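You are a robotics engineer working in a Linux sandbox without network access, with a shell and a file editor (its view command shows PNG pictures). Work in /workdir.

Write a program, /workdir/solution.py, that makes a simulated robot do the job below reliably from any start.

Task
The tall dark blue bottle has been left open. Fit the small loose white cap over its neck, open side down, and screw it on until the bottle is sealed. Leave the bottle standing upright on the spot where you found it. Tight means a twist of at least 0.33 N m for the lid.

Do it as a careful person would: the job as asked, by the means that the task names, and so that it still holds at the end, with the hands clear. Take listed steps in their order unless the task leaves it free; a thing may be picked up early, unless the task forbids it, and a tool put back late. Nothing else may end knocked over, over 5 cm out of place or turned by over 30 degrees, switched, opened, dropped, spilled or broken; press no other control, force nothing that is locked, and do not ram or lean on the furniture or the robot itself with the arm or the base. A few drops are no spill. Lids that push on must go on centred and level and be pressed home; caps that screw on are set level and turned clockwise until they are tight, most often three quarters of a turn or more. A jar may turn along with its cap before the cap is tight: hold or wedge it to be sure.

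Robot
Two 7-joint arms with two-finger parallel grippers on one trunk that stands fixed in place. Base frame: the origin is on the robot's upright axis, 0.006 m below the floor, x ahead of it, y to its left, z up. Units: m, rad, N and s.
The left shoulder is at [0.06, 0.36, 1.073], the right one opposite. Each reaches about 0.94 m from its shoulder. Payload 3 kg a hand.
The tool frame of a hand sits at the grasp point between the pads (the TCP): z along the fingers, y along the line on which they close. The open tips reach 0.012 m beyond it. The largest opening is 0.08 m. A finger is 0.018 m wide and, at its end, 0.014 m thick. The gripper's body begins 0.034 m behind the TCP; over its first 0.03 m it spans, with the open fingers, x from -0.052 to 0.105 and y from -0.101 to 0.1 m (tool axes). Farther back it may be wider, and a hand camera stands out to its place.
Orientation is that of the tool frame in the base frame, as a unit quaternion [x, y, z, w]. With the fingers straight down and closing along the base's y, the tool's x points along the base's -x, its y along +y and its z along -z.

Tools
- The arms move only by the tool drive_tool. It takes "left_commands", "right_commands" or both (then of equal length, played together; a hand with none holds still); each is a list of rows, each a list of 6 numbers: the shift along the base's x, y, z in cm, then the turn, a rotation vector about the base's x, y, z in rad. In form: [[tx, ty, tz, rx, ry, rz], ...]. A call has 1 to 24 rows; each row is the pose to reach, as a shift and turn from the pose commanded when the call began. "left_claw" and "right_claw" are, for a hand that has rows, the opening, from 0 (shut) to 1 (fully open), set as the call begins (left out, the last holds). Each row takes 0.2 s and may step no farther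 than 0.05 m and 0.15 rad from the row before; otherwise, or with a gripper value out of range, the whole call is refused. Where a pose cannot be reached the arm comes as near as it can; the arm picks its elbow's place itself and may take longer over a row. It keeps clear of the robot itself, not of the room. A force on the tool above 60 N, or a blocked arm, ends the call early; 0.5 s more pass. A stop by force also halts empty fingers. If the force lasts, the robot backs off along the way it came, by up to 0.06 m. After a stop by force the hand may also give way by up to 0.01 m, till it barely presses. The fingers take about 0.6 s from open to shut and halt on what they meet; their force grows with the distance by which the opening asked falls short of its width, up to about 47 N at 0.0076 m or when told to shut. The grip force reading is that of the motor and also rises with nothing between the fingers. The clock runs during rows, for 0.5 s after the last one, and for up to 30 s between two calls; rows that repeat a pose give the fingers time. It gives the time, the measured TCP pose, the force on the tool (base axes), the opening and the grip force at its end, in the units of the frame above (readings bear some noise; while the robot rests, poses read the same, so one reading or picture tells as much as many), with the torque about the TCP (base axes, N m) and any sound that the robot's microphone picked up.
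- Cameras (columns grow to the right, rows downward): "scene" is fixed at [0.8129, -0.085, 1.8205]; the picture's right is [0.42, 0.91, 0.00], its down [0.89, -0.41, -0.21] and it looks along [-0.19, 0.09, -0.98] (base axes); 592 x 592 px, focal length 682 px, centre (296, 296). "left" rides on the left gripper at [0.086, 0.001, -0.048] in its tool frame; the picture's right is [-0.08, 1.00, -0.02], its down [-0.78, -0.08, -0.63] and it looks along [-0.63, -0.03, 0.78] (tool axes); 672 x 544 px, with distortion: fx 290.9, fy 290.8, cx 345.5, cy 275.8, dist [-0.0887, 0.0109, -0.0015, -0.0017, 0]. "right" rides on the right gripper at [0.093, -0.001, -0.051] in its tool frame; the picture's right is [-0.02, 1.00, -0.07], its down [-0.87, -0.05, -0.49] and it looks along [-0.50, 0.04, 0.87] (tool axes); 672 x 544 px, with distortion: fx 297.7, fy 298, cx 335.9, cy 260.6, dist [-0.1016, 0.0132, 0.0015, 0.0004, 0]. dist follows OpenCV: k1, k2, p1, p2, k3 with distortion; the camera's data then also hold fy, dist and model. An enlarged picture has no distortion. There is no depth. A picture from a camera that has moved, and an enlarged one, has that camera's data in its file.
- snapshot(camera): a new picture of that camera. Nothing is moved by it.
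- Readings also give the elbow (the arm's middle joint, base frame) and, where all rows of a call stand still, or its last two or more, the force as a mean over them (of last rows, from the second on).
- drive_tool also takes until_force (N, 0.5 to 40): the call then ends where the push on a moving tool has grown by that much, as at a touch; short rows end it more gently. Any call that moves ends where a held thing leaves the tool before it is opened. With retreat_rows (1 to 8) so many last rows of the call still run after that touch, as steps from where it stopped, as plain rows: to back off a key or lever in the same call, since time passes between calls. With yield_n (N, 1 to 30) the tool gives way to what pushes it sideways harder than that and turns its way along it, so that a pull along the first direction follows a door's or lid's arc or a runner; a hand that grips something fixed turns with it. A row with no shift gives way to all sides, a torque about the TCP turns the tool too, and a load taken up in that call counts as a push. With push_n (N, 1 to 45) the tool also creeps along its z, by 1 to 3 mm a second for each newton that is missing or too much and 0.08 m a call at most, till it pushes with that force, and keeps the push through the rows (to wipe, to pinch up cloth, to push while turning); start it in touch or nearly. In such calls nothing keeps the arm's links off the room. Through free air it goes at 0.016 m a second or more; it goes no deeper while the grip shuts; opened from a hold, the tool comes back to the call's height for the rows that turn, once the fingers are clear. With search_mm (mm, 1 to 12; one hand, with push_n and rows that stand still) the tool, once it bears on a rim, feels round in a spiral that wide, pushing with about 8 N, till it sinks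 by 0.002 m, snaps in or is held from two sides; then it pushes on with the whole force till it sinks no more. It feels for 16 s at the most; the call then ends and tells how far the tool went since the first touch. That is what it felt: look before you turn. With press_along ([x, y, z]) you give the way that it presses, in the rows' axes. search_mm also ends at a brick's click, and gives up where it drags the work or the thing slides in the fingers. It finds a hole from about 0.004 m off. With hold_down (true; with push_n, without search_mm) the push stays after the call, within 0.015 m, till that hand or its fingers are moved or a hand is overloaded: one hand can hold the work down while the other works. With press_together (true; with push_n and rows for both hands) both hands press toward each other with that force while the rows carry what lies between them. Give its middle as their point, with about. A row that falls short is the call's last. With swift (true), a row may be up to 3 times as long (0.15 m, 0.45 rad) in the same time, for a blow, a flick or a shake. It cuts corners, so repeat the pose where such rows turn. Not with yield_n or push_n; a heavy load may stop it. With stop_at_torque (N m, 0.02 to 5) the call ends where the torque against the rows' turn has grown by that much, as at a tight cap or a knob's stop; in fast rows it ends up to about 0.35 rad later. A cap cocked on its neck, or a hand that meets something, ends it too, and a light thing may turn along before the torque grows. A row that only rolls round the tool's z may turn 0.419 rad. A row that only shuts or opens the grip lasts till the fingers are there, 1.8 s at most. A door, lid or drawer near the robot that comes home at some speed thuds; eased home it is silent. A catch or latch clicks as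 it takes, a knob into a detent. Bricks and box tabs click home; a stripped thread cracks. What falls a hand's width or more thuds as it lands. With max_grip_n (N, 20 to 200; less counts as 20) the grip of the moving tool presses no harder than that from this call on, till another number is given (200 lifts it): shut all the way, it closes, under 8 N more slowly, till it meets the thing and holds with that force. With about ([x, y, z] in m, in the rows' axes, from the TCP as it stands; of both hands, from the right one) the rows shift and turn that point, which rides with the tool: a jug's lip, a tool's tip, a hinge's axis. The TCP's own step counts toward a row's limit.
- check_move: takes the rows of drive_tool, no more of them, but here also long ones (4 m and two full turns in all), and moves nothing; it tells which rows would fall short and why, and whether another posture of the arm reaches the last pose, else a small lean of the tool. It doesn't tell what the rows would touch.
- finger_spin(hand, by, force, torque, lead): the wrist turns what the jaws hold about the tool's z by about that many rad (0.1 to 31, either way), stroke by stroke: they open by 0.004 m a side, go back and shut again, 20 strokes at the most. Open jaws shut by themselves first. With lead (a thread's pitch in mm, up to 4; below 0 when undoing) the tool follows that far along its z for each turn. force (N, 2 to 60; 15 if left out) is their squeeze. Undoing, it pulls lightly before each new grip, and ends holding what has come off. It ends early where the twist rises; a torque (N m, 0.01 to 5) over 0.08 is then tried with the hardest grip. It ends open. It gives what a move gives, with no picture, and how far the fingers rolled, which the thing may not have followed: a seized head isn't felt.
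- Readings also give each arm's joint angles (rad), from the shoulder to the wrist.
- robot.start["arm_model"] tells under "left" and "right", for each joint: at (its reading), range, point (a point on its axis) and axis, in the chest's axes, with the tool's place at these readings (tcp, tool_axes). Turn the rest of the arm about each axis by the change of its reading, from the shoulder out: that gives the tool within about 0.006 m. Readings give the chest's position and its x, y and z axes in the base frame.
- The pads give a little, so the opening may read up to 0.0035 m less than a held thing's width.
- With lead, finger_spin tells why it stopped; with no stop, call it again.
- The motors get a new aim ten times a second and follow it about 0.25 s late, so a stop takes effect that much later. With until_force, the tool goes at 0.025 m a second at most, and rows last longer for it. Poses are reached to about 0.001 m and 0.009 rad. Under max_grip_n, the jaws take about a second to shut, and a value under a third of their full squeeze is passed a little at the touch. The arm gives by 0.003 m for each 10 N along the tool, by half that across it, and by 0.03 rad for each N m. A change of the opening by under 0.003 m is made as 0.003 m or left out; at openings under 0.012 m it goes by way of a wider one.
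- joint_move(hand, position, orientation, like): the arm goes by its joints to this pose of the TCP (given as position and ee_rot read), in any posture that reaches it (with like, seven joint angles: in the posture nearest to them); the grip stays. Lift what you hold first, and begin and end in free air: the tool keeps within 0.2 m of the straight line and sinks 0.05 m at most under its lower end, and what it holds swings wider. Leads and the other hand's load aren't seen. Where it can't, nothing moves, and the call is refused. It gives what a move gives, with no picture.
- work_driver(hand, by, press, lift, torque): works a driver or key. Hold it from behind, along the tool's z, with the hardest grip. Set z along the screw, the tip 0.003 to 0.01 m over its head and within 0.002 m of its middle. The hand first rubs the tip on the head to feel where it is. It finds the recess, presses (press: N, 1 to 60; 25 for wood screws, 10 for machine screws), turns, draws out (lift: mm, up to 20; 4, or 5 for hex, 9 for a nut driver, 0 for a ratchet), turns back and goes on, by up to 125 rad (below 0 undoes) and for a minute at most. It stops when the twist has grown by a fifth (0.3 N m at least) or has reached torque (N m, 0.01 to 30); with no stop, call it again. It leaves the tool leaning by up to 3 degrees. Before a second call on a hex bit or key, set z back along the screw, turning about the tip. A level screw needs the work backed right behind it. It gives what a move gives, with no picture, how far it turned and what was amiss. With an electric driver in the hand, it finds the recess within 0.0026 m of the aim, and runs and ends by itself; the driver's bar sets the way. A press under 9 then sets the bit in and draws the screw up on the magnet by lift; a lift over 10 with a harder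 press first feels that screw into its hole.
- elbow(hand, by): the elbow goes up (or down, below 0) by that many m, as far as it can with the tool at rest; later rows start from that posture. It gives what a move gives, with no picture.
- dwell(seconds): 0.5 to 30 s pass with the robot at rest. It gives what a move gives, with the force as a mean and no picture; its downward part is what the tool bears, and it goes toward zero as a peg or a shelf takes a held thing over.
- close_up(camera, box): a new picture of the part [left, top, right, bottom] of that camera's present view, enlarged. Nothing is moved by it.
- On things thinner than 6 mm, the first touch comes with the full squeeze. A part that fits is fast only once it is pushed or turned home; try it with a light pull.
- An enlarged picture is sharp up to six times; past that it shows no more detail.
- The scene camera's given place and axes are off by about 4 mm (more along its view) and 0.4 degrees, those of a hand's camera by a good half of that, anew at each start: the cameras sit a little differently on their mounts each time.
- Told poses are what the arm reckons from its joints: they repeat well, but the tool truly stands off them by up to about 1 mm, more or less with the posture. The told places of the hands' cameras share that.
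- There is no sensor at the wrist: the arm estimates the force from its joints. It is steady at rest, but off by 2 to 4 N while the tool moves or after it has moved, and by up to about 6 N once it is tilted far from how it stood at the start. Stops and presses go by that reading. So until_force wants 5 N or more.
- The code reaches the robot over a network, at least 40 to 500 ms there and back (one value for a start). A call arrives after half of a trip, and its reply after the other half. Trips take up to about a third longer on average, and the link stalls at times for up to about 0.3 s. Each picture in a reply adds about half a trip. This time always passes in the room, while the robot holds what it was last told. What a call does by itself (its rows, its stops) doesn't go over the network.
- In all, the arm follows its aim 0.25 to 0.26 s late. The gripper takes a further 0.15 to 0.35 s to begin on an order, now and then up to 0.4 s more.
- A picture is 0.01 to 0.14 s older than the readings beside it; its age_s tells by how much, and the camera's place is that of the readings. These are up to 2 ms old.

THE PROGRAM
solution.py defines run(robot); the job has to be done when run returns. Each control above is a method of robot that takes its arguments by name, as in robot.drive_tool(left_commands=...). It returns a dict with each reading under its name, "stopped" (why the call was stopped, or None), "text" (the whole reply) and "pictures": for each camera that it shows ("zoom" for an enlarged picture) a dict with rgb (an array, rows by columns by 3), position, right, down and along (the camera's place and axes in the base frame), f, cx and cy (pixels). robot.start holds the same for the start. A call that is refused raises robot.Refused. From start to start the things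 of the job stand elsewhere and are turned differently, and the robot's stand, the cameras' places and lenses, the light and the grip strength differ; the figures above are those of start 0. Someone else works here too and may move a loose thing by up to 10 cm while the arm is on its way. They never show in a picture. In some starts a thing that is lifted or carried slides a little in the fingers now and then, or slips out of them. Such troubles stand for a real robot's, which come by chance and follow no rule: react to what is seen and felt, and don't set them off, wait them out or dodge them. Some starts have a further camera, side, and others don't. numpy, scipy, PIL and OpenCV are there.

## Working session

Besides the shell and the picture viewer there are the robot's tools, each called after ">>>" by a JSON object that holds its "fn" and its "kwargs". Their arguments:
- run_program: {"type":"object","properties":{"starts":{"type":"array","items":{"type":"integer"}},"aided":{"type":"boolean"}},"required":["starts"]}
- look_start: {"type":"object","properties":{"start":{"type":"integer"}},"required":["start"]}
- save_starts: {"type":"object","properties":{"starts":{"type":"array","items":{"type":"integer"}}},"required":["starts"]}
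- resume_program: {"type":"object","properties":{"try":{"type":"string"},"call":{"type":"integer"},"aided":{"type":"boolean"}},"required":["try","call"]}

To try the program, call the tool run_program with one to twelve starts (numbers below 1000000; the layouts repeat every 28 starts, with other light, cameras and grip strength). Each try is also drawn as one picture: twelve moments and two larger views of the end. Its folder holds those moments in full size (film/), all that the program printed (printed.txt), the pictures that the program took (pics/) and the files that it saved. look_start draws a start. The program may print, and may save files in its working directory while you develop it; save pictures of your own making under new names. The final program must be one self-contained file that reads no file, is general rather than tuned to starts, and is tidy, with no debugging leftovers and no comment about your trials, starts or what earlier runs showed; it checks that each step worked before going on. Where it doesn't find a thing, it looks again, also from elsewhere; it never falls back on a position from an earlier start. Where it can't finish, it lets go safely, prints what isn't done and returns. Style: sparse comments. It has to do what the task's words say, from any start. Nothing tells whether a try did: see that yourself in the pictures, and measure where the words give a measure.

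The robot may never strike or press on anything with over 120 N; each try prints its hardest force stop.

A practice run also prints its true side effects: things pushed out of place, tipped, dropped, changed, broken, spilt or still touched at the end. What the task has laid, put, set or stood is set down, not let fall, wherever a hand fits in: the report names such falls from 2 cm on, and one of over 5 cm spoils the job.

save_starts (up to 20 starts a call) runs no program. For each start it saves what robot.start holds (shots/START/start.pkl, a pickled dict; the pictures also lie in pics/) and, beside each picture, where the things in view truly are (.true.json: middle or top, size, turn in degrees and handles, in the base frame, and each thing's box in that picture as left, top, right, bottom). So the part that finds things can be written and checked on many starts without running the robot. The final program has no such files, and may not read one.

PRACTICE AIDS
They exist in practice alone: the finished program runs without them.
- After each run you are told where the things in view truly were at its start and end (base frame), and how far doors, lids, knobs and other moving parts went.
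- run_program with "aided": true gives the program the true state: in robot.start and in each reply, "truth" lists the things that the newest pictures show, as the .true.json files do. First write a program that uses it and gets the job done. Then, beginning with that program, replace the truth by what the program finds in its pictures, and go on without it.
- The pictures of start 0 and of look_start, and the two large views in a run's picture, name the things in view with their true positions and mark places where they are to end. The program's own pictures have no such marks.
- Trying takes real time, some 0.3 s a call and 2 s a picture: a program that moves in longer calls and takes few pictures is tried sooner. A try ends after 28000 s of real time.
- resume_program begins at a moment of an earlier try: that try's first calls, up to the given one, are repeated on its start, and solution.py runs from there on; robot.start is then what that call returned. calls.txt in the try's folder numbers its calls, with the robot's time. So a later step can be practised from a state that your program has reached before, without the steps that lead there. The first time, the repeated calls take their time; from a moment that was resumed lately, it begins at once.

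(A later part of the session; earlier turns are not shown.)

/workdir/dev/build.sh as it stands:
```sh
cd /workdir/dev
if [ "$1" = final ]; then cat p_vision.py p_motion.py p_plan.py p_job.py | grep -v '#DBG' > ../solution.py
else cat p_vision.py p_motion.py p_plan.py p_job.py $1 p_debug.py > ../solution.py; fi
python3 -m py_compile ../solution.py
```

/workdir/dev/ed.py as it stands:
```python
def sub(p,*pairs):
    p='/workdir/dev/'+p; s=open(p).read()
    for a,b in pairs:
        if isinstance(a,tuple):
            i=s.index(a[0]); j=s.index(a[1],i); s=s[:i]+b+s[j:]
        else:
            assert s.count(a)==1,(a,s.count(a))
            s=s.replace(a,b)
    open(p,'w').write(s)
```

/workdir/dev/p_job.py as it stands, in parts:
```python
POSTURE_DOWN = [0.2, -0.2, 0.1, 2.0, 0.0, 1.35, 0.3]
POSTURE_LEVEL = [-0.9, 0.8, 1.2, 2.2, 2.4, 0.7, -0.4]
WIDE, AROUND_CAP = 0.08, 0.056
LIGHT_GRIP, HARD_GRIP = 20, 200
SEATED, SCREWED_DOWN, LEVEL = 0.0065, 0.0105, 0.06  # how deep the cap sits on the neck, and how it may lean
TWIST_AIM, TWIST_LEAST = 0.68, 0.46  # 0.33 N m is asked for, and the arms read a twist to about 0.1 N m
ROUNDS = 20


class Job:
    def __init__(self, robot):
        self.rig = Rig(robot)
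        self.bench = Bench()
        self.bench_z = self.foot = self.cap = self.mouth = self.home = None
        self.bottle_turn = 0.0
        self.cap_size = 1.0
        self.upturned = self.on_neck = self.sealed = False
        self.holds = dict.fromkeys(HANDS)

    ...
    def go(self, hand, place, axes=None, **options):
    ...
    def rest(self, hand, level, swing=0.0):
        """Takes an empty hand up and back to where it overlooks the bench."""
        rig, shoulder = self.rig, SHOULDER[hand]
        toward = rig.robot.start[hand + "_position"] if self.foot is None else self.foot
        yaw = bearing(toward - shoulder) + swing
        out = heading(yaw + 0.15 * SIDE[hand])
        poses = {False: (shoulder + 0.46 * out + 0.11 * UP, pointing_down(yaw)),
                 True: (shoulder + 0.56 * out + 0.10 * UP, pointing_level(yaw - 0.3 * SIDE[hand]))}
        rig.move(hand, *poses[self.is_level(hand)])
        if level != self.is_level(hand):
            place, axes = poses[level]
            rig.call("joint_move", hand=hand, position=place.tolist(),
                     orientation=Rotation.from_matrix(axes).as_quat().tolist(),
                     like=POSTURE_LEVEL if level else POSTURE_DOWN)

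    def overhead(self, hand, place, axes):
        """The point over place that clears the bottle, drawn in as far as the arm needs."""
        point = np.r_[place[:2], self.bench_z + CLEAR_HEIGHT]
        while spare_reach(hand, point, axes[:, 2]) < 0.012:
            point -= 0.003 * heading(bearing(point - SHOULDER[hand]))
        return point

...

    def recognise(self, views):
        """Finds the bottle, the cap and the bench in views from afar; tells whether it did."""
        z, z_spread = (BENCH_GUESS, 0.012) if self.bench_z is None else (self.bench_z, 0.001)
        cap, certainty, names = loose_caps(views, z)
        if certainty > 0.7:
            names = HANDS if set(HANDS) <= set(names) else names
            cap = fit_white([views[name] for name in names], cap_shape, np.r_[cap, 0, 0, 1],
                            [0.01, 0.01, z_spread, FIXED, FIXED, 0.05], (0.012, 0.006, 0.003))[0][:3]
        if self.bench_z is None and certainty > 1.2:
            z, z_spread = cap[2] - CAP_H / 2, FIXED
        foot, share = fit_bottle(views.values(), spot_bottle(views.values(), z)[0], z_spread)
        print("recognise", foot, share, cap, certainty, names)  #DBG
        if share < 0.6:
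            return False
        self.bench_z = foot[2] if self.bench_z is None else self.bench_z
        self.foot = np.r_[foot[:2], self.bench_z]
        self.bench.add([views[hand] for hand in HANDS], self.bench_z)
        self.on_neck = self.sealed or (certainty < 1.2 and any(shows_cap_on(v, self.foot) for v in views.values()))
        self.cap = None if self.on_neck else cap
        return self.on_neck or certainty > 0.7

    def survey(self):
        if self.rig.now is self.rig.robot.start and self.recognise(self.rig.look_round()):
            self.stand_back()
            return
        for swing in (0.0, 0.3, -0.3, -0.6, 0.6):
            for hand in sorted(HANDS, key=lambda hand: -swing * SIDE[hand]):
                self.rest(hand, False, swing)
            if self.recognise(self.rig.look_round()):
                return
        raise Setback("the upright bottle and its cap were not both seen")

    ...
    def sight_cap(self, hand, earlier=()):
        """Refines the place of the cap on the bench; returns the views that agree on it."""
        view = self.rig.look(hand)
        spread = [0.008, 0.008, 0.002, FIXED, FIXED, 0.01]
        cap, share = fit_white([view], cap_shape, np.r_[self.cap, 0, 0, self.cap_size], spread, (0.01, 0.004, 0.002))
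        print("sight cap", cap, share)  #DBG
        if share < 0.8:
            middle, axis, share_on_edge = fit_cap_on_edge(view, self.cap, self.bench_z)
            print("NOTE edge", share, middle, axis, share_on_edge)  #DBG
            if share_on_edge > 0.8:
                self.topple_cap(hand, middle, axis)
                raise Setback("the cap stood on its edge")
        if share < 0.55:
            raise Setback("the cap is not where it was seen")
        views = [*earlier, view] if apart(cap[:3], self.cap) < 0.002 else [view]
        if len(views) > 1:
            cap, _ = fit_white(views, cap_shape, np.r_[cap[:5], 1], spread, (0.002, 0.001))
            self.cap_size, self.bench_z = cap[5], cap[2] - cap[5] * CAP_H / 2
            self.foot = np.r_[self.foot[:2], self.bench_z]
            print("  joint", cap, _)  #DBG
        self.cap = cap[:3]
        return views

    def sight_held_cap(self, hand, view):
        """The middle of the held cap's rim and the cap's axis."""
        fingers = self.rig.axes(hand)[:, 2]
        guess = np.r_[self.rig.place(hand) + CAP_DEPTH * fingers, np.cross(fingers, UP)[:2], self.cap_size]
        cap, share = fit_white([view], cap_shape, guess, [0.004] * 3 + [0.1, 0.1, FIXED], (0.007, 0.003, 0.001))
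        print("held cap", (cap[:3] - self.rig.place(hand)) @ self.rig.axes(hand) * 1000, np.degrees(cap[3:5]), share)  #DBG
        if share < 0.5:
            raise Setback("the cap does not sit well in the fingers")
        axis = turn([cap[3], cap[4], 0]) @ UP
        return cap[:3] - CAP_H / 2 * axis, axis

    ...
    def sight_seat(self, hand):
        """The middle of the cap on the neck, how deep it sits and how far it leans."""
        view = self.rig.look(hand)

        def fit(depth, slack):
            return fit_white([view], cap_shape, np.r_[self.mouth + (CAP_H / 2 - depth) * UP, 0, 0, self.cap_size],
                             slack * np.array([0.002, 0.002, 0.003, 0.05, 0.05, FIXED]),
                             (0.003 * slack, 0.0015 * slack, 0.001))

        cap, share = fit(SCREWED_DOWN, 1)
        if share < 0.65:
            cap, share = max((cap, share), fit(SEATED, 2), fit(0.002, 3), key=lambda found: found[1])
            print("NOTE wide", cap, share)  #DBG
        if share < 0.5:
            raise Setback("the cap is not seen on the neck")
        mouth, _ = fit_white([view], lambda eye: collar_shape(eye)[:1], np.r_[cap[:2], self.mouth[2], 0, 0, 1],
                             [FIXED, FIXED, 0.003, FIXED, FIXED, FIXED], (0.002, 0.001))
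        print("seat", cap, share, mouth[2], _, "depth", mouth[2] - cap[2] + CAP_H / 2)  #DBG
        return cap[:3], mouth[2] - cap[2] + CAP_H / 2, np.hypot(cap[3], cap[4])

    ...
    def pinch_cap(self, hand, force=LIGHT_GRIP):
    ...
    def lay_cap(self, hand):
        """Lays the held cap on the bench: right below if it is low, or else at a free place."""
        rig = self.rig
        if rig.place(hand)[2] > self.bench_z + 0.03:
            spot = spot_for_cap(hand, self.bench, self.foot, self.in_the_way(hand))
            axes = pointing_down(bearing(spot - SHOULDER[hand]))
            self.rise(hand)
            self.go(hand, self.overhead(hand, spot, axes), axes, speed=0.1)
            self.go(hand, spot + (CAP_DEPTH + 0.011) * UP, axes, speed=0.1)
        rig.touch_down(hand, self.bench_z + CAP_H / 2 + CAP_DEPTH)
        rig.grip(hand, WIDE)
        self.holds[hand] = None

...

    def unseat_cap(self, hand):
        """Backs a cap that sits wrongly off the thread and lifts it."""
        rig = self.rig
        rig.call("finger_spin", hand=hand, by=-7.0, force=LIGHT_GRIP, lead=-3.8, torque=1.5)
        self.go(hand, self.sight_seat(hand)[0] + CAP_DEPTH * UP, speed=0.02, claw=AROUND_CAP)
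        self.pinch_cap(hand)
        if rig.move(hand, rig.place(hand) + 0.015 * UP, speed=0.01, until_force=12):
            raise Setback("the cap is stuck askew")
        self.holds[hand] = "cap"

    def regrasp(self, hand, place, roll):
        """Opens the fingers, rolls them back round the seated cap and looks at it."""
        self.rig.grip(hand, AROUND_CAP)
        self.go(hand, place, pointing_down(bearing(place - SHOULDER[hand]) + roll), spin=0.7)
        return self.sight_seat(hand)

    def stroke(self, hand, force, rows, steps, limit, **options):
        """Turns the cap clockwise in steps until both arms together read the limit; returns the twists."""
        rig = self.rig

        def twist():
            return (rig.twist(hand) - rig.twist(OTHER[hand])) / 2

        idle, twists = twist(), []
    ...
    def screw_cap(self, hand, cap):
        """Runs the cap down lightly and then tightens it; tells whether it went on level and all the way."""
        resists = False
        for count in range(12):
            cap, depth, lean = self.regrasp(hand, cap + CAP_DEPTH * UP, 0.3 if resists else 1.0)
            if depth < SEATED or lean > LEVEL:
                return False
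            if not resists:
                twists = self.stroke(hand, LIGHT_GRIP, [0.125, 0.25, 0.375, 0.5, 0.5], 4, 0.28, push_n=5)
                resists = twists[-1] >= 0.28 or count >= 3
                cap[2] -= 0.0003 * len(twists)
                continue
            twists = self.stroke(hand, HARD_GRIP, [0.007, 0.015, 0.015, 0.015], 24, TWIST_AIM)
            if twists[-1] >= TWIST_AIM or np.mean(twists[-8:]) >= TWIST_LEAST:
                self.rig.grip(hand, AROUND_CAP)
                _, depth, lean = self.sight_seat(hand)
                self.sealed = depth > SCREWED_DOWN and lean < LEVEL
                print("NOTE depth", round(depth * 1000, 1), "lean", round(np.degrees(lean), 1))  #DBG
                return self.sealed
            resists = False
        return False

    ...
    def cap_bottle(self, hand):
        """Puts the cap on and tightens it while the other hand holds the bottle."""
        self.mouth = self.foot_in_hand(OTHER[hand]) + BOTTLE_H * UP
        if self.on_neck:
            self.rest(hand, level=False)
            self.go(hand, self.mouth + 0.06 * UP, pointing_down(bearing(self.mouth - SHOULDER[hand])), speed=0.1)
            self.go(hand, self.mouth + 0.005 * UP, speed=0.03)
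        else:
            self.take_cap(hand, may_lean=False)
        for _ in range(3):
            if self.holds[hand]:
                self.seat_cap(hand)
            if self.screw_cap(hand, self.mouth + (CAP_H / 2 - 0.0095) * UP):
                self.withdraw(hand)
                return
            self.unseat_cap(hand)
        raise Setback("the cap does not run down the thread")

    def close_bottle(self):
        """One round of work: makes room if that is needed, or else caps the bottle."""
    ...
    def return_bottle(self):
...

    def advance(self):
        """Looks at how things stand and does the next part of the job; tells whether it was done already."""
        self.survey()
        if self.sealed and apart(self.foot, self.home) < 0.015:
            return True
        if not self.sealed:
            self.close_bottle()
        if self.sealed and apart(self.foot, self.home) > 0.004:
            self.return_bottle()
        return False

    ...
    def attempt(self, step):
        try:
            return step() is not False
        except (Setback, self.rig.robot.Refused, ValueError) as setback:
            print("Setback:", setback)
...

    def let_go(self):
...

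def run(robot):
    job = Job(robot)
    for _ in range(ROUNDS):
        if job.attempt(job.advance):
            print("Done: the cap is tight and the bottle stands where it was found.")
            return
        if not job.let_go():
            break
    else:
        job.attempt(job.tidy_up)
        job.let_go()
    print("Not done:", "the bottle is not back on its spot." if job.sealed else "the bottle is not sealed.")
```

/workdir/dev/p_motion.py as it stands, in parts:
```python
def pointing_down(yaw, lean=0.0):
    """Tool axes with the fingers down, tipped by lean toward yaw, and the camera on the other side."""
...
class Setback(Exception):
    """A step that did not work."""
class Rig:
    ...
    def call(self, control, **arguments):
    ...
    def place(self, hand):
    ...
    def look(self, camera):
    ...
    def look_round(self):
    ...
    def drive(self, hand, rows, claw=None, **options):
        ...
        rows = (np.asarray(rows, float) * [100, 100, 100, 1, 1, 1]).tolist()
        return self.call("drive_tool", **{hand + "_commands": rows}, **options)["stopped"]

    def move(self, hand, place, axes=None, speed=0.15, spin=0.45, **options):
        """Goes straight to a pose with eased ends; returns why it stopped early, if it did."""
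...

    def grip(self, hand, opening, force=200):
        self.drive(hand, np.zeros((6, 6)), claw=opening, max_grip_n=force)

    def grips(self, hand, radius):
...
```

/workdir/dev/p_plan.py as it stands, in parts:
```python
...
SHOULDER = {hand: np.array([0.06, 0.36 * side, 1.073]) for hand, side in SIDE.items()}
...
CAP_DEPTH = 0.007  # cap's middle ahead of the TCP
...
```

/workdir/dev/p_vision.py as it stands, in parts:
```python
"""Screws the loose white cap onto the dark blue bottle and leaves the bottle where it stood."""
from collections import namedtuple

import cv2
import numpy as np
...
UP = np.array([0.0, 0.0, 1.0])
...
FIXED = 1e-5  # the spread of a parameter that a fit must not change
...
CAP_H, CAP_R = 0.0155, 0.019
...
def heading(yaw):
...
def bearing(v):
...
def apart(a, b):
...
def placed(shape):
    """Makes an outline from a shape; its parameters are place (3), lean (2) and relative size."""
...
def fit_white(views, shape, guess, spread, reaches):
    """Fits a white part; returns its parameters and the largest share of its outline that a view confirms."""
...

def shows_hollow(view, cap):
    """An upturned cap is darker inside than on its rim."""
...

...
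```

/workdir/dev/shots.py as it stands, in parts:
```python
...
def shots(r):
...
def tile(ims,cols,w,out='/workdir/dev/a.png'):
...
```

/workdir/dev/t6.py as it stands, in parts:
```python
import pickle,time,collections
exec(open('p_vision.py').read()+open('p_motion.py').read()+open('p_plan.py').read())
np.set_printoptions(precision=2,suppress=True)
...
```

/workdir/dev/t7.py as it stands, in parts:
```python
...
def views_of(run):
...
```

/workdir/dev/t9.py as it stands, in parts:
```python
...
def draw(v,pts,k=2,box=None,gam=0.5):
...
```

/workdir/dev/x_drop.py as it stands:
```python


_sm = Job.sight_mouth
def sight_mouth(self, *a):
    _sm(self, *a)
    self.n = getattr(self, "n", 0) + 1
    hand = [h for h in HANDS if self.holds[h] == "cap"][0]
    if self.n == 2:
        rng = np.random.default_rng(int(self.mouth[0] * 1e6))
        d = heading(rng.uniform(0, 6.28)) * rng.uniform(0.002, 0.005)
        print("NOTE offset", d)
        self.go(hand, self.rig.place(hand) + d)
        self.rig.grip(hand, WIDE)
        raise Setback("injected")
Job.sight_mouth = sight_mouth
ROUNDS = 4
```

View /workdir/dev/a.png

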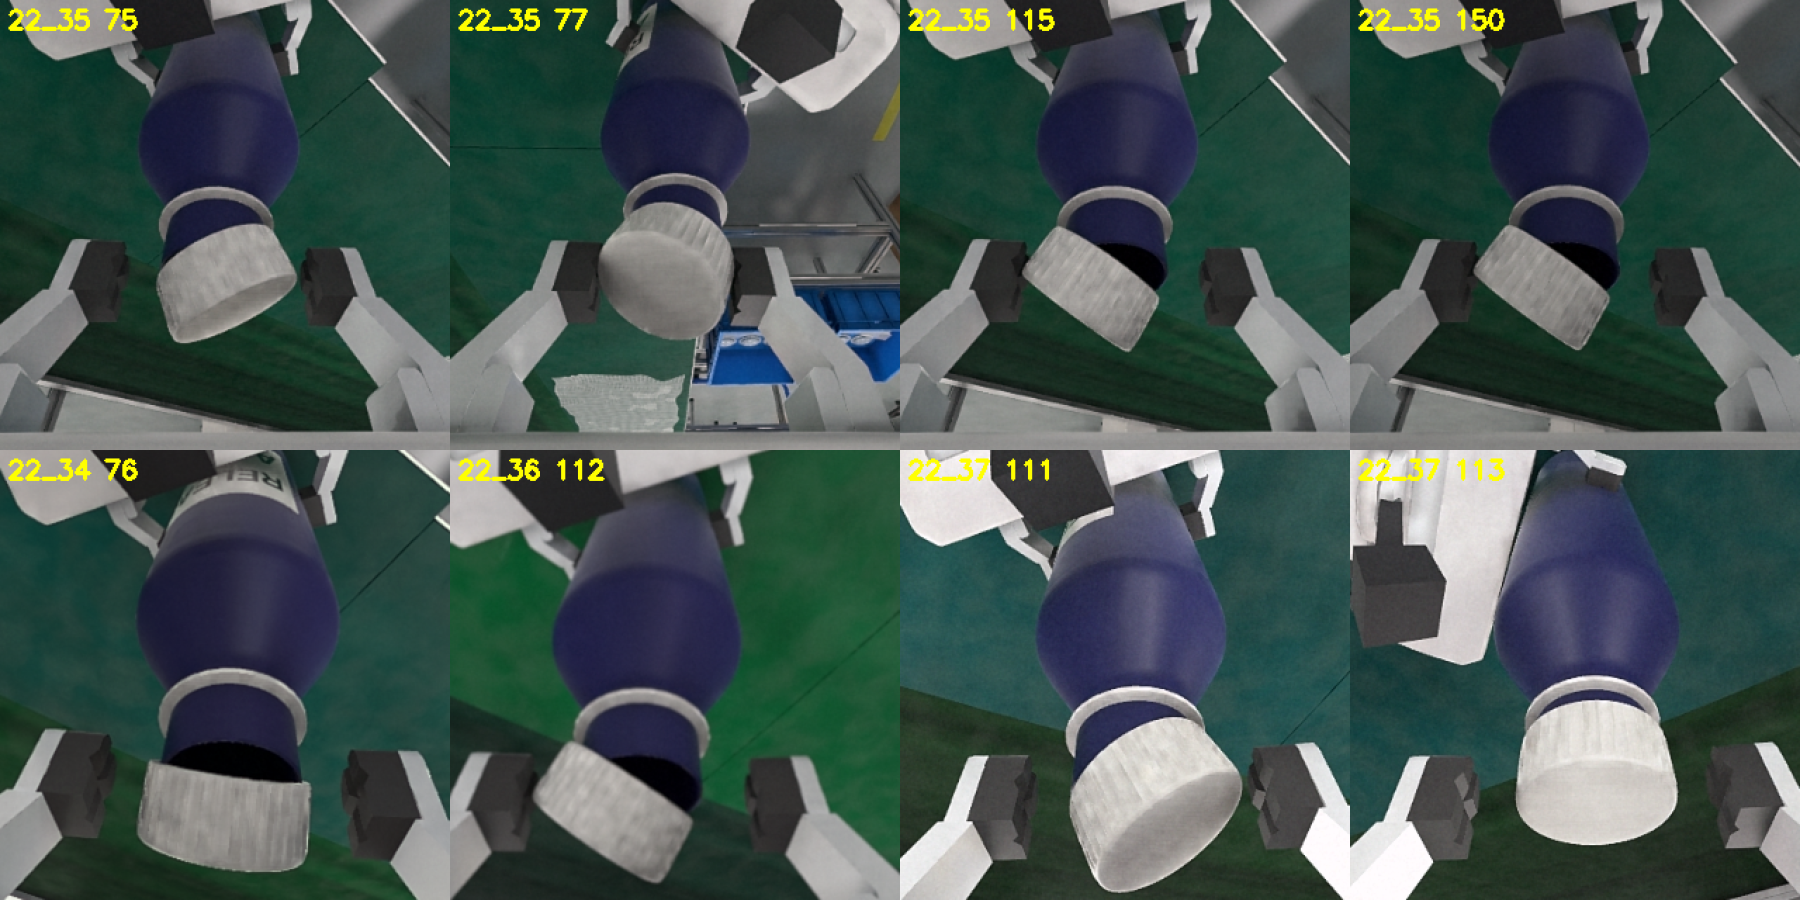

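```bash
cd /workdir; python3 - <<'E'
import sys; sys.path.insert(0,'dev')
from ed import sub
sub('p_vision.py',('def shows_hollow(','''def fit_cap_on_neck(view, mouth, size):
    """The best fit of a cap that sits on the neck or hangs from it."""
    def fit(middle, lean, slack):
        spread = slack * np.array([0.002, 0.002, 0.003, 0.05, 0.05, FIXED])
        return fit_white([view], cap_shape, np.r_[middle, lean, size], spread, (0.003 * slack, 0.0015 * slack, 0.001))

    fits = [fit(mouth - 0.003 * UP, (0, 0), 1)]
    if fits[0][1] < 0.7:
        fits += [fit(mouth + height * UP, (0, 0), 2) for height in (0.001, 0.007)]
        fits += [fit(mouth + 0.005 * way + 0.003 * UP, 0.52 * np.cross(UP, way)[:2], 2)
                 for way in heading(np.arange(8) * np.pi / 4)]
    return max(fits, key=lambda found: found[1] + 0.08 * (found is fits[0]))


def shows_hollow('''))
sub('p_job.py',
("SEATED, SCREWED_DOWN, LEVEL = 0.0065, 0.0105, 0.06  # how deep the cap sits on the neck, and how it may lean\n",
 "SEATED, SCREWED_DOWN = 0.0065, 0.0105  # how deep the cap sits on the neck\nLEVEL, HANGING = 0.06, 0.22  # how far it leans there\n"),
("ROUNDS = 20\n",'ROUNDS = 24\n\nSeat = namedtuple("Seat", "middle depth lean lean_yaw")\n'),
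(('        """The middle of the cap on the neck, how deep',"        if share < 0.5:\n            raise Setback(\"the cap is not seen"),
'''        view = self.rig.look(hand)
        cap, share = fit_cap_on_neck(view, self.mouth, self.cap_size)
        if share < 0.7 or np.hypot(cap[3], cap[4]) > LEVEL: print("NOTE wide", cap, share)  #DBG
'''),
("return cap[:3], mouth[2] - cap[2] + CAP_H / 2, np.hypot(cap[3], cap[4])","return Seat(cap[:3], mouth[2] - cap[2] + CAP_H / 2, np.hypot(cap[3], cap[4]), bearing(cap[3:5]) - np.pi / 2)"),
(("    def unseat_cap(","    def regrasp("),'''    def unseat_cap(self, hand):
        """Backs a cap that sits wrongly off the thread, and lifts it unless that has levelled it."""
        rig = self.rig
        seat = self.sight_seat(hand)
        if seat.lean < HANGING and seat.depth > 0.004:
            rig.call("finger_spin", hand=hand, by=-7.0, force=LIGHT_GRIP, lead=-3.8, torque=1.5)
            if rig.grips(hand, CAP_R):
                self.holds[hand] = "cap"
                return
            seat = self.sight_seat(hand)
            if seat.lean < LEVEL and seat.depth > SEATED:
                return
        ahead = bearing(seat.middle - SHOULDER[hand])
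        yaw = ahead + np.arctan(np.tan(seat.lean_yaw - ahead))
        self.go(hand, seat.middle + 0.005 * UP, pointing_down(yaw), speed=0.02, claw=WIDE)
        self.pinch_cap(hand)
        if rig.move(hand, rig.place(hand) + 0.018 * UP, speed=0.01, until_force=12):
            raise Setback("the cap is stuck askew")
        self.holds[hand] = "cap"
        if seat.lean > HANGING:
            raise Setback("the cap hung on the neck and has to be taken anew")

'''),
('''            cap, depth, lean = self.regrasp(hand, cap + CAP_DEPTH * UP, 0.3 if resists else 1.0)
''','''            cap, depth, lean, _ = self.regrasp(hand, cap + CAP_DEPTH * UP, 0.3 if resists else 1.0)
'''),
('''                _, depth, lean = self.sight_seat(hand)
''','''                _, depth, lean, _ = self.sight_seat(hand)
'''),
('''            self.go(hand, self.mouth + 0.005 * UP, speed=0.03)
''','''            self.go(hand, self.mouth + 0.008 * UP, speed=0.03)
            if self.sight_seat(hand).lean > HANGING:
                self.unseat_cap(hand)
'''),
("(CAP_DEPTH + 0.011) * UP","(CAP_DEPTH + 0.018) * UP"),
(("            place, axes = poses[level]\n","    def overhead("),'''            rig.change_posture(hand, *poses[level], POSTURE_LEVEL if level else POSTURE_DOWN)

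'''),
(("    def advance(self):","            return step() is not False"),'''    def advance(self, capping):
        """Looks at how things stand and does the next part of the job; tells whether nothing was left to do."""
        self.survey()
        if capping and not self.sealed:
            self.close_bottle()
        elif self.home is None or apart(self.foot, self.home) < 0.015:
            return True
        if (self.sealed or not capping) and apart(self.foot, self.home) > 0.004:
            self.return_bottle()
        return False

    def attempt(self, step, **arguments):
        try:
'''),
("return step() is not False","return step(**arguments) is not False"))
s=open('dev/p_job.py').read()
s=s[:s.index("def run(robot):")]+'''def run(robot):
    job = Job(robot)
    for rounds_left in range(ROUNDS, 0, -1):
        in_place = job.attempt(job.advance, capping=rounds_left > 3)
        if in_place or not job.let_go():
            break
    if not job.sealed:
        print("Not done: the bottle is not sealed.")
    if not in_place:
        print("Not done: the bottle was not seen standing on its spot with the hands clear.")
    if job.sealed and in_place:
        print("Done: the cap is tight and the bottle stands where it was found.")
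'''
open('dev/p_job.py','w').write(s)
sub('p_motion.py',("    def grip(self",'''    def change_posture(self, hand, place, axes, like):
        orientation = Rotation.from_matrix(axes).as_quat().tolist()
        for lower in (0.0, 0.015, 0.03):
            with suppress(self.robot.Refused):
                position = (place - lower * UP).tolist()
                self.call("joint_move", hand=hand, position=position, orientation=orientation, like=like)
                return
        raise Setback(f"the {hand} arm found no way into its other posture")

    def grip(self'''))
sub('p_vision.py',("from collections import namedtuple\n","from collections import namedtuple\nfrom contextlib import suppress\n"))
E
cat > dev/t25.py <<'E'
from t9 import *
import time
ims=[]
for run in sys.argv[1:]:
    st,S=views_of(run)
    ns=[n for n,s in S.items() if 'sight_seat' in s['who']]
    for n in ns[:4 if run in('22_35',) else 2 if run=='22_37' else 1]:
        v=S[n]['view']
        t=[t for t in S[n]['truth'] if t['name']=='release agent bottle'][0]; m=np.array(t['centre'])+[0,0,0.1235]
        t0=time.time(); c,sh=fit_cap_on_neck(v,m,1.0); print(run,n,(c[:3]-m)*1000,np.degrees(c[3:5]),sh,time.time()-t0)
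        ims.append(draw(v,placed(cap_shape)(c,v.place)[0],2,(176,170,496,490),1))
tile(ims,4,400)
E
cd dev; python3 t25.py 22_35 22_34 22_36 22_37
```

```text
22_35 75 [-0.2031  3.7452  2.1593] [-25.5281  -4.0623] 0.98 1.6068053245544434
22_35 77 [ 3.242  -3.6681  8.8356] [18.0791 17.8679] 0.94 1.5848588943481445
22_35 115 [ 6.2392 -4.5711  3.3585] [17.9714 32.3459] 0.84 1.6311562061309814
22_35 150 [ 6.6518 -4.8091  3.0835] [17.5261 32.7   ] 0.84 1.5406417846679688
22_34 76 [4.7178 2.2297 3.6311] [-17.3333  28.6369] 0.5 1.5483300685882568
22_36 112 [ 2.8276 -6.2164  4.6933] [18.4225 30.6803] 0.64 1.6262493133544922
22_37 111 [-1.1087  3.3632  1.8993] [-22.4524 -14.2693] 0.98 1.6213960647583008
22_37 113 [ 1.6316 -0.6975 -1.35  ] [-0.7177 -0.5405] 0.9 0.10507559776306152
```

View /workdir/dev/a.png

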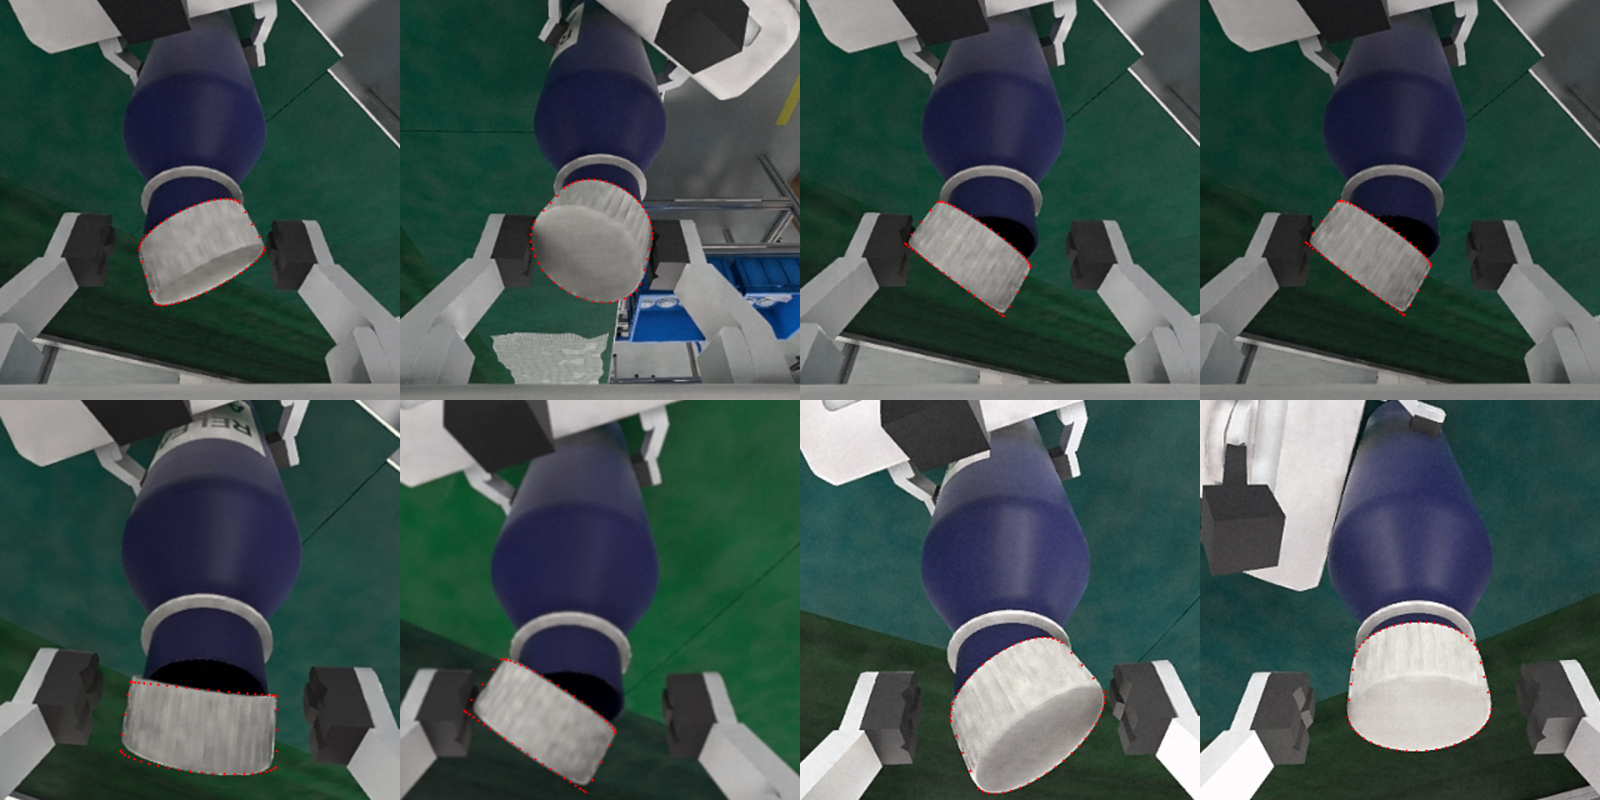

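```bash
cd /workdir; python3 - <<'E'
import glob,re,numpy as np
R=[]
for f in glob.glob('runs/01[0-9]*/log.txt')+glob.glob('runs/021*/log.txt'):
    for l in open(f):
        if l.startswith('seat'):
            v=[float(x) for x in re.findall(r'-?\d+\.\d*(?:e-?\d+)?',l)]
            R.append((v[6],np.degrees(np.hypot(v[3],v[4])),v[8],v[9]*1000,f))
R.sort()
print(len(R))
for r in R[:8]: print(r)
print(np.percentile([r[1] for r in R],[50,90,99,100]), np.percentile([r[2] for r in R],[0,1,5,50]))
for key in ('held cap','mouth','sight cap','sight bottle'):
    s=sorted((round(float(l.split()[-1]),2),f[5:-8]) for f in glob.glob('runs/01[0-9]*/log.txt')+glob.glob('runs/02*/log.txt') for l in open(f) if l.startswith(key))
    print(key,len(s),s[:10])
E
python3 - <<'E'
import sys; sys.path.insert(0,'/workdir/dev')
from ed import sub
sub('p_job.py',('''        if share < 0.5:
            raise Setback("the cap is not seen''','''        if share < 0.42:
            raise Setback("the cap is not seen'''))
E
sed -i 's/ROUNDS = 4/ROUNDS = 10/' dev/x_drop.py; sh dev/build.sh x_drop.py
```

```text
201
(0.66, np.float64(8.22558493049908), 0.0, 6.822258195299878, 'runs/015_start114/log.txt')
(0.7, np.float64(0.1753849922302648), 0.8333333333333334, 11.38087482161306, 'runs/011_start8/log.txt')
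(0.7, np.float64(0.878888123800614), 0.9333333333333333, 11.676847336510496, 'runs/015_start109/log.txt')
(0.74, np.float64(0.24429780892020603), 0.9666666666666667, 11.790137890343075, 'runs/011_start6/log.txt')
(0.74, np.float64(0.32335333962690727), 1.0, 10.540945534799526, 'runs/012_start16/log.txt')
(0.76, np.float64(0.47665818726243736), 0.9666666666666667, 9.428195904160074, 'runs/011_start6/log.txt')
(0.78, np.float64(0.17945564993506116), 0.9666666666666667, 12.283057358004799, 'runs/015_start118/log.txt')
(0.78, np.float64(0.23851841447926722), 0.9333333333333333, 11.683517132700292, 'runs/011_start1/log.txt')
[0.42514858 0.87407524 1.57192096 8.22558493] [0.         0.8        0.83333333 0.93333333]
held cap 291 [(0.76, '012_start1'), (0.78, '011_start3'), (0.78, '012_start1'), (0.78, '012_start1'), (0.78, '012_start10'), (0.78, '012_start16'), (0.8, '012_start1'), (0.8, '012_start1'), (0.8, '012_start1'), (0.8, '012_start1')]
mouth 299 [(0.78, '011_start8'), (0.8, '022_start29'), (0.8, '022_start29'), (0.82, '015_start111'), (0.85, '011_start8'), (0.85, '012_start10'), (0.87, '011_start8'), (0.88, '011_start13'), (0.88, '011_start3'), (0.88, '011_start9')]
sight cap 485 [(0.06, '015_start115'), (0.28, '019_start32'), (0.3, '019_start27'), (0.3, '019_start28'), (0.36, '019_start30'), (0.86, '015_start109'), (0.88, '011_start3'), (0.88, '011_start8'), (0.88, '015_start109'), (0.88, '015_start111')]
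sight bottle 380 [(0.2, '010_start13'), (0.25, '010_start13'), (0.25, '010_start13'), (0.29, '010_start13'), (0.31, '010_start13'), (0.37, '010_start13'), (0.48, '010_start0'), (0.56, '010_start7'), (0.6, '010_start0'), (0.6, '010_start7')]
```

>>> {"fn": "run_program", "kwargs": {"starts": [34,35,36,37,38,39], "aided": true}}

```text
start 34: the program ran to its end; ended at 447 s after 262 calls; force stops 0; side effects: none; picture: runs/023_start34/film.png
truly, at the start (base frame, m): release agent bottle middle [0.848, 0.046, 0.862], turned -25.0 degrees
truly, at the end (base frame, m): release agent bottle middle [0.848, 0.046, 0.862], turned -24.0 degrees
NOTE offset [0.0026 0.0025 0.    ]
Setback: injected
Setback: the cap lies the other way up
sunk 0.009 3
NOTE stroke 200 [0.1  0.3  0.54 0.7 ] idle 0.07
NOTE depth 12.6 lean 0.1
Done: the cap is tight and the bottle stands where it was found.
cpu 17.7

start 35: the program ran to its end; ended at 381 s after 204 calls; force stops 0; side effects: none; picture: runs/023_start35/film.png
truly, at the start (base frame, m): release agent bottle middle [0.9, 0.051, 0.867], turned 92.0 degrees
truly, at the end (base frame, m): release agent bottle middle [0.9, 0.05, 0.867], turned 93.0 degrees
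NOTE offset [0.0007 0.002  0.    ]
Setback: injected
NOTE wide [ 0.7211  0.0333  0.9937 -0.309   0.1951  0.9996] 0.98
NOTE wide [ 0.7213  0.0332  0.9935 -0.3093  0.1918  0.9996] 0.98
Setback: the cap hung on the neck and has to be taken anew
sunk 0.009 2
NOTE stroke 200 [0.17 0.51 0.63 0.69] idle -0.07
NOTE depth 12.4 lean 0.1
Done: the cap is tight and the bottle stands where it was found.
cpu 14.8

start 36: the program ran to its end; ended at 526 s after 320 calls; force stops 0; side effects: thinner bottle/cap on the floor; thinner bottle was pushed out of place; picture: runs/023_start36/film.png
truly, at the start (base frame, m): release agent bottle middle [0.823, -0.138, 0.863], turned 86.0 degrees
truly, at the end (base frame, m): release agent bottle middle [0.7, -0.032, 0.863], turned 96.0 degrees
NOTE offset [-0.0039  0.0012  0.    ]
Setback: injected
Setback: the upright bottle and its cap were not both seen
Setback: the upright bottle and its cap were not both seen
Setback: the upright bottle and its cap were not both seen
Setback: the upright bottle and its cap were not both seen
Setback: the upright bottle and its cap were not both seen
Setback: the upright bottle and its cap were not both seen
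Setback: the upright bottle and its cap were not both seen
Setback: the upright bottle and its cap were not both seen
Not done: the bottle is not sealed.
Not done: the bottle was not seen standing on its spot with the hands clear.
cpu 44.1

start 37: the program ran to its end; ended at 554 s after 375 calls; force stops 0; side effects: thinner bottle/cap on the floor; thinner bottle/cap was dropped, not set down; picture: runs/023_start37/film.png
truly, at the start (base frame, m): release agent bottle middle [0.811, -0.083, 0.872], turned 13.0 degrees
truly, at the end (base frame, m): release agent bottle middle [0.716, 0.013, 0.872], turned 23.0 degrees
NOTE in hand [-0.     -5.1871  0.9206] 0.3125
NOTE offset [-0.0021 -0.0041  0.    ]
Setback: injected
Setback: the upright bottle and its cap were not both seen
Setback: the upright bottle and its cap were not both seen
Setback: the upright bottle and its cap were not both seen
Setback: the upright bottle and its cap were not both seen
Setback: the upright bottle and its cap were not both seen
Setback: the upright bottle and its cap were not both seen
Setback: the upright bottle and its cap were not both seen
Setback: the upright bottle and its cap were not both seen
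Not done: the bottle is not sealed.
Not done: the bottle was not seen standing on its spot with the hands clear.
cpu 53.6

start 38: the program ran to its end; ended at 485 s after 381 calls; force stops 0; side effects: thinner bottle/cap on the floor; thinner bottle was pushed out of place; thinner bottle/cap was dropped, not set down; picture: runs/023_start38/film.png
truly, at the start (base frame, m): release agent bottle middle [0.826, -0.122, 0.868], turned 32.0 degrees
truly, at the end (base frame, m): release agent bottle middle [0.749, 0.069, 0.868], turned 46.0 degrees
NOTE carry stopped in row 6 (r .. the force on the tool changed by as much as was asked; the commanded pose now lies on the row's line, as far along as the tool got
NOTE offset [-0.004   0.0013  0.    ]
Setback: injected
Setback: the upright bottle and its cap were not both seen
Setback: the upright bottle and its cap were not both seen
Setback: the upright bottle and its cap were not both seen
Setback: the upright bottle and its cap were not both seen
Setback: the upright bottle and its cap were not both seen
Setback: the upright bottle and its cap were not both seen
Setback: the upright bottle and its cap were not both seen
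Setback: the upright bottle and its cap were not both seen
Not done: the bottle is not sealed.
Not done: the bottle was not seen standing on its spot with the hands clear.
cpu 53.5

start 39: the program ran to its end; ended at 399 s after 215 calls; force stops 0; side effects: none; picture: runs/023_start39/film.png
truly, at the start (base frame, m): release agent bottle middle [0.84, -0.004, 0.872], turned -51.0 degrees
truly, at the end (base frame, m): release agent bottle middle [0.84, -0.004, 0.872], turned -57.0 degrees
NOTE offset [0.0009 0.0022 0.    ]
Setback: injected
NOTE wide [ 0.7517 -0.0656  0.9986 -0.3229  0.2962  1.0017] 1.0
NOTE wide [ 0.7518 -0.0655  0.9985 -0.3224  0.2944  1.0017] 0.98
Setback: the cap hung on the neck and has to be taken anew
sunk 0.0089 1
NOTE stroke 200 [0.05 0.22 0.29 0.28 0.34 0.44 0.49 0.6  0.65 0.74] idle -0.35
NOTE depth 12.2 lean 0.5
Done: the cap is tight and the bottle stands where it was found.
cpu 17.1
```

```bash
cd /workdir; for s in 34 36 37 38; do echo == $s; grep -n "heard\|injected" runs/023_start$s/log.txt | sed "s/ q=\[[^]]*\]//; s/drive_tool //" | cut -c1-220; done; cat > dev/t26.py <<'E'
from shots import *
ims=[]
for run in sys.argv[1:]:
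    st,S=shots(run)
    ns=[s for s in S if s['who'][-4:-3]==['attempt'] or s['who'][-3:-2]==['attempt']][:3]
    for s in ns: ims.append(cv2.putText(cv2.resize(s['pic']['rgb'],(672,544)),f"{run} {s['n']} {s['cam']}",(5,28),0,1,(255,255,0),2))
tile(ims,3,520)
E
cd dev; python3 t26.py 23_34 23_36 23_37 23_38
```

```text
== 34
61:  #42 t=75.0 {'max_grip_n': 200, 'right_claw': 1.0} R [0.682, 0.1023, 1.0061] F[0.1, -0.1, 0.7] T[0.02, 0.0, 0.01] o=0.08 g=0.0 ['heard: thud']
62:Setback: injected
== 36
97:  #68 t=132.3 {'max_grip_n': 200, 'left_claw': 1.0} L [0.6941, -0.0306, 1.0048] F[1.6, 0.7, -0.5] T[0.1, 0.09, -0.12] o=0.08 g=0.1 ['heard: thud, thud, thud']
98:Setback: injected
== 37
105:Setback: injected
121:  #89 t=163.2 joint_move {'position': [0.489, -0.194, 1.183], 'orientation': [-0.256, 0.967, 0.0, 0.0], 'like': [0.2, -0.2, 0.1, 2.0, 0.0, 1.35, 0.3]} R [0.4894, -0.1943, 1.1835] F[-1.5, 3.5, 3.2] T[-0.24, -0.11, 0.0
== 38
112:Setback: injected
128:  #95 t=159.2 joint_move {'position': [0.482, -0.178, 1.183], 'orientation': [-0.275, 0.961, 0.0, 0.0], 'like': [0.2, -0.2, 0.1, 2.0, 0.0, 1.35, 0.3]} R [0.4828, -0.1779, 1.1829] F[-2.0, -1.0, -0.5] T[0.05, -0.07, -0
```

View /workdir/dev/a.png

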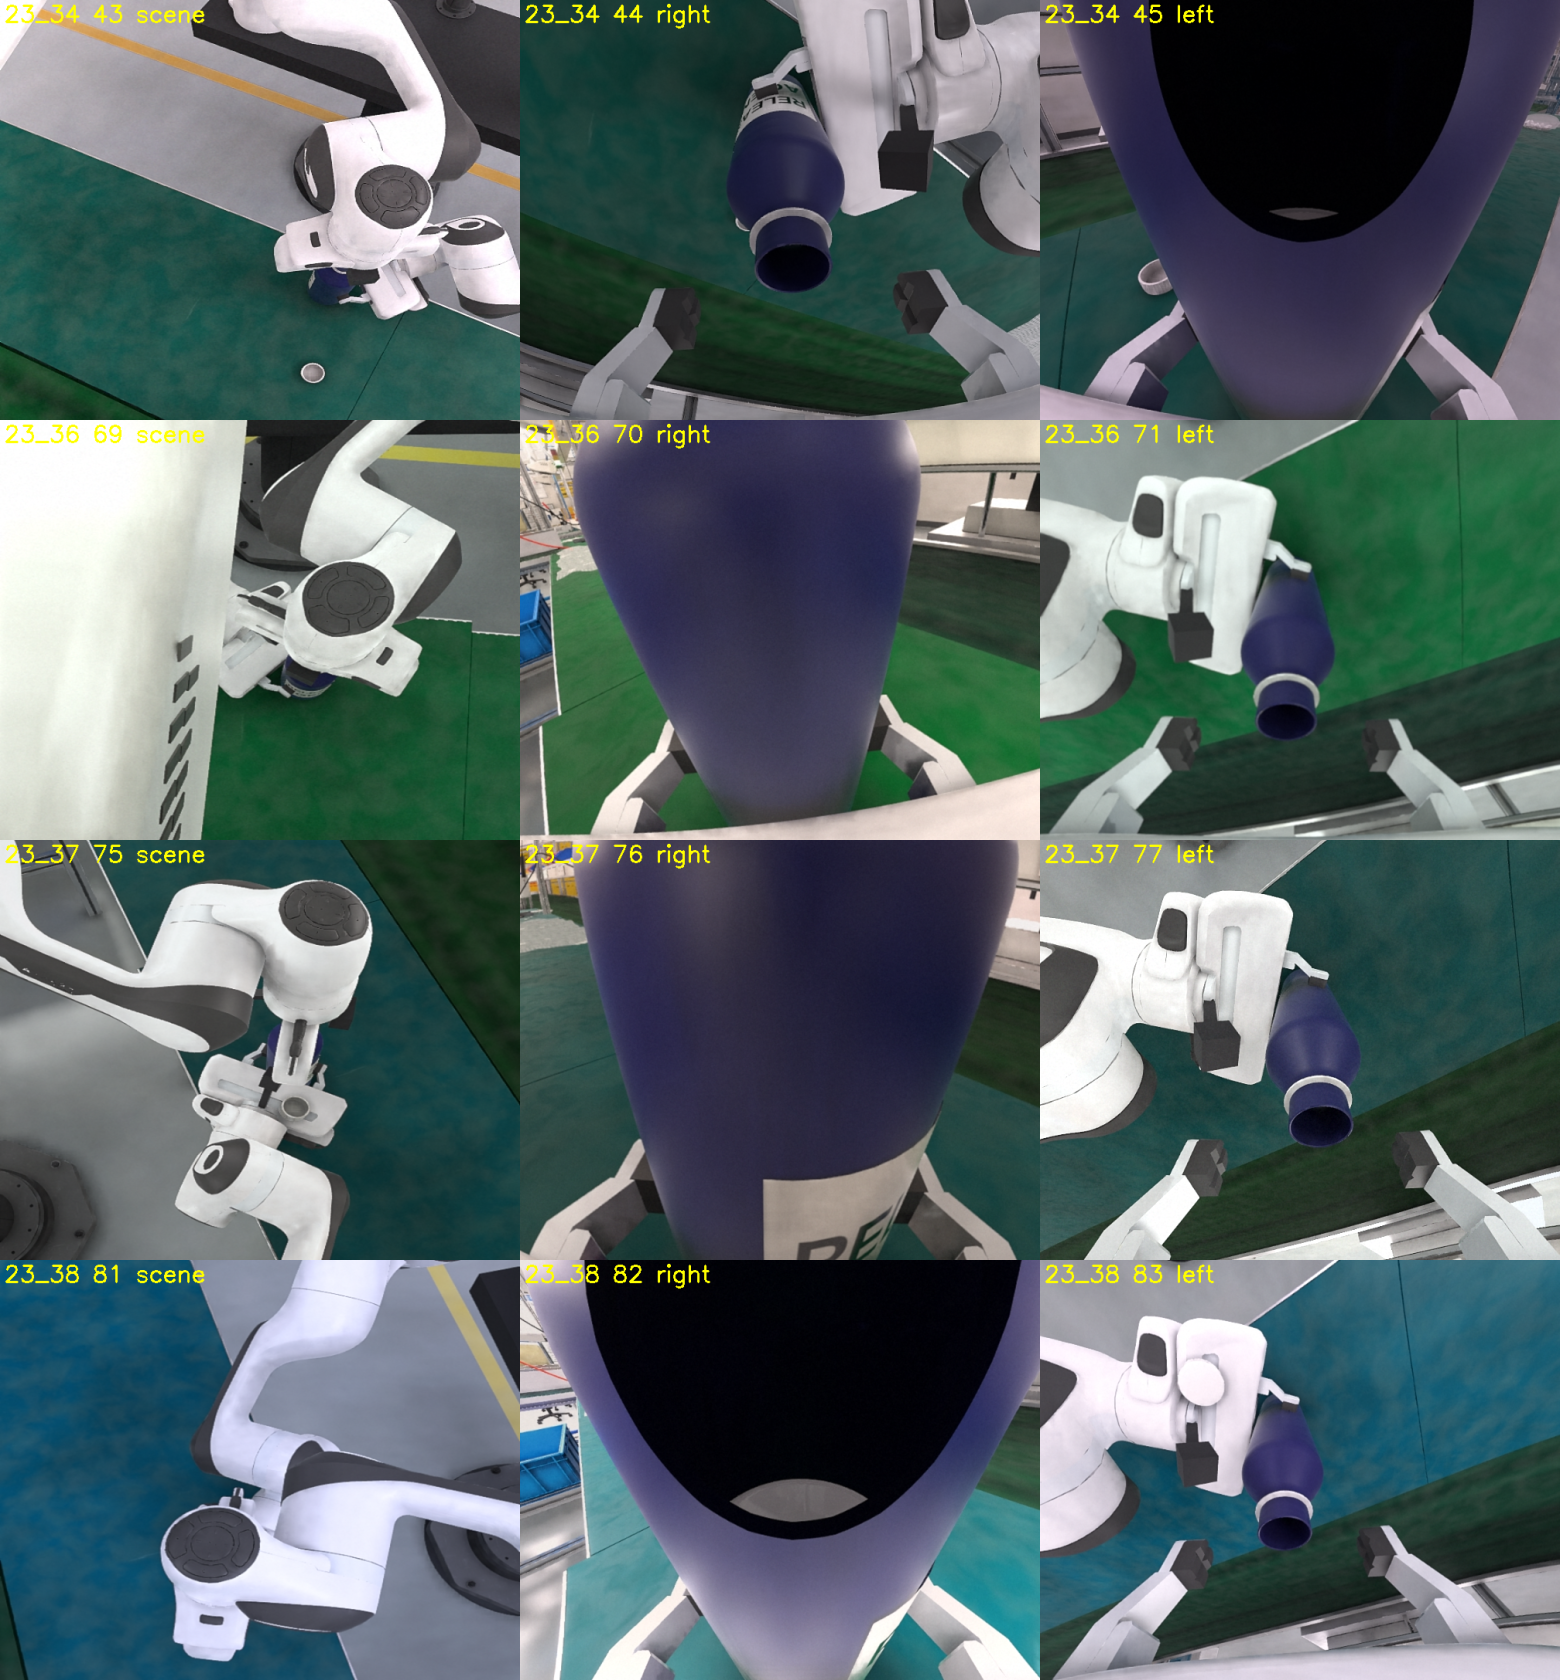

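```bash
cd /workdir; python3 - <<'E'
import sys; sys.path.insert(0,'/workdir/dev')
from ed import sub
sub('p_job.py',
("    def recognise(self, views):","    def recognise(self, views, with_cap):"),
("return self.on_neck or certainty > 0.7\n","return self.on_neck or certainty > 0.7 or not with_cap\n"),
("    def survey(self):","    def survey(self, with_cap):"),
("and self.recognise(self.rig.look_round()):","and self.recognise(self.rig.look_round(), with_cap):"),
("if self.recognise(self.rig.look_round()):\n                return\n","if self.recognise(self.rig.look_round(), with_cap):\n                return\n        self.failed_surveys += 1\n"),
("        self.survey()\n","        self.survey(capping)\n"),
("        self.cap_size = 1.0\n","        self.cap_size = 1.0\n        self.failed_surveys = 0\n"),
("capping=rounds_left > 3)","capping=rounds_left > 3 and job.failed_surveys < 3)"))
E
sh dev/build.sh; df -h /workdir | tail -1; du -sh shots runs; ls shots/0 shots/0/pics; cat shots/0/pics/*scene*.true.json | head -40
```

```text
/dev/vda        252G  5.1G   77G   7% /
185M	shots
3.5G	runs
shots/0:
pics
start.pkl

shots/0/pics:
000_left.json
000_left.png
000_left.true.json
000_right.json
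000_right.png
000_right.true.json
000_scene.json
000_scene.png
000_scene.true.json
{"time_s": 0.0, "things": [{"name": "release agent bottle", "centre": [0.83, -0.175, 0.875], "size": [0.07, 0.07, 0.248], "yaw": 24.0, "tilt": 0, "foot_top_z": [0.751, 0.999], "box": [206, 449, 268, 510]}]}
```

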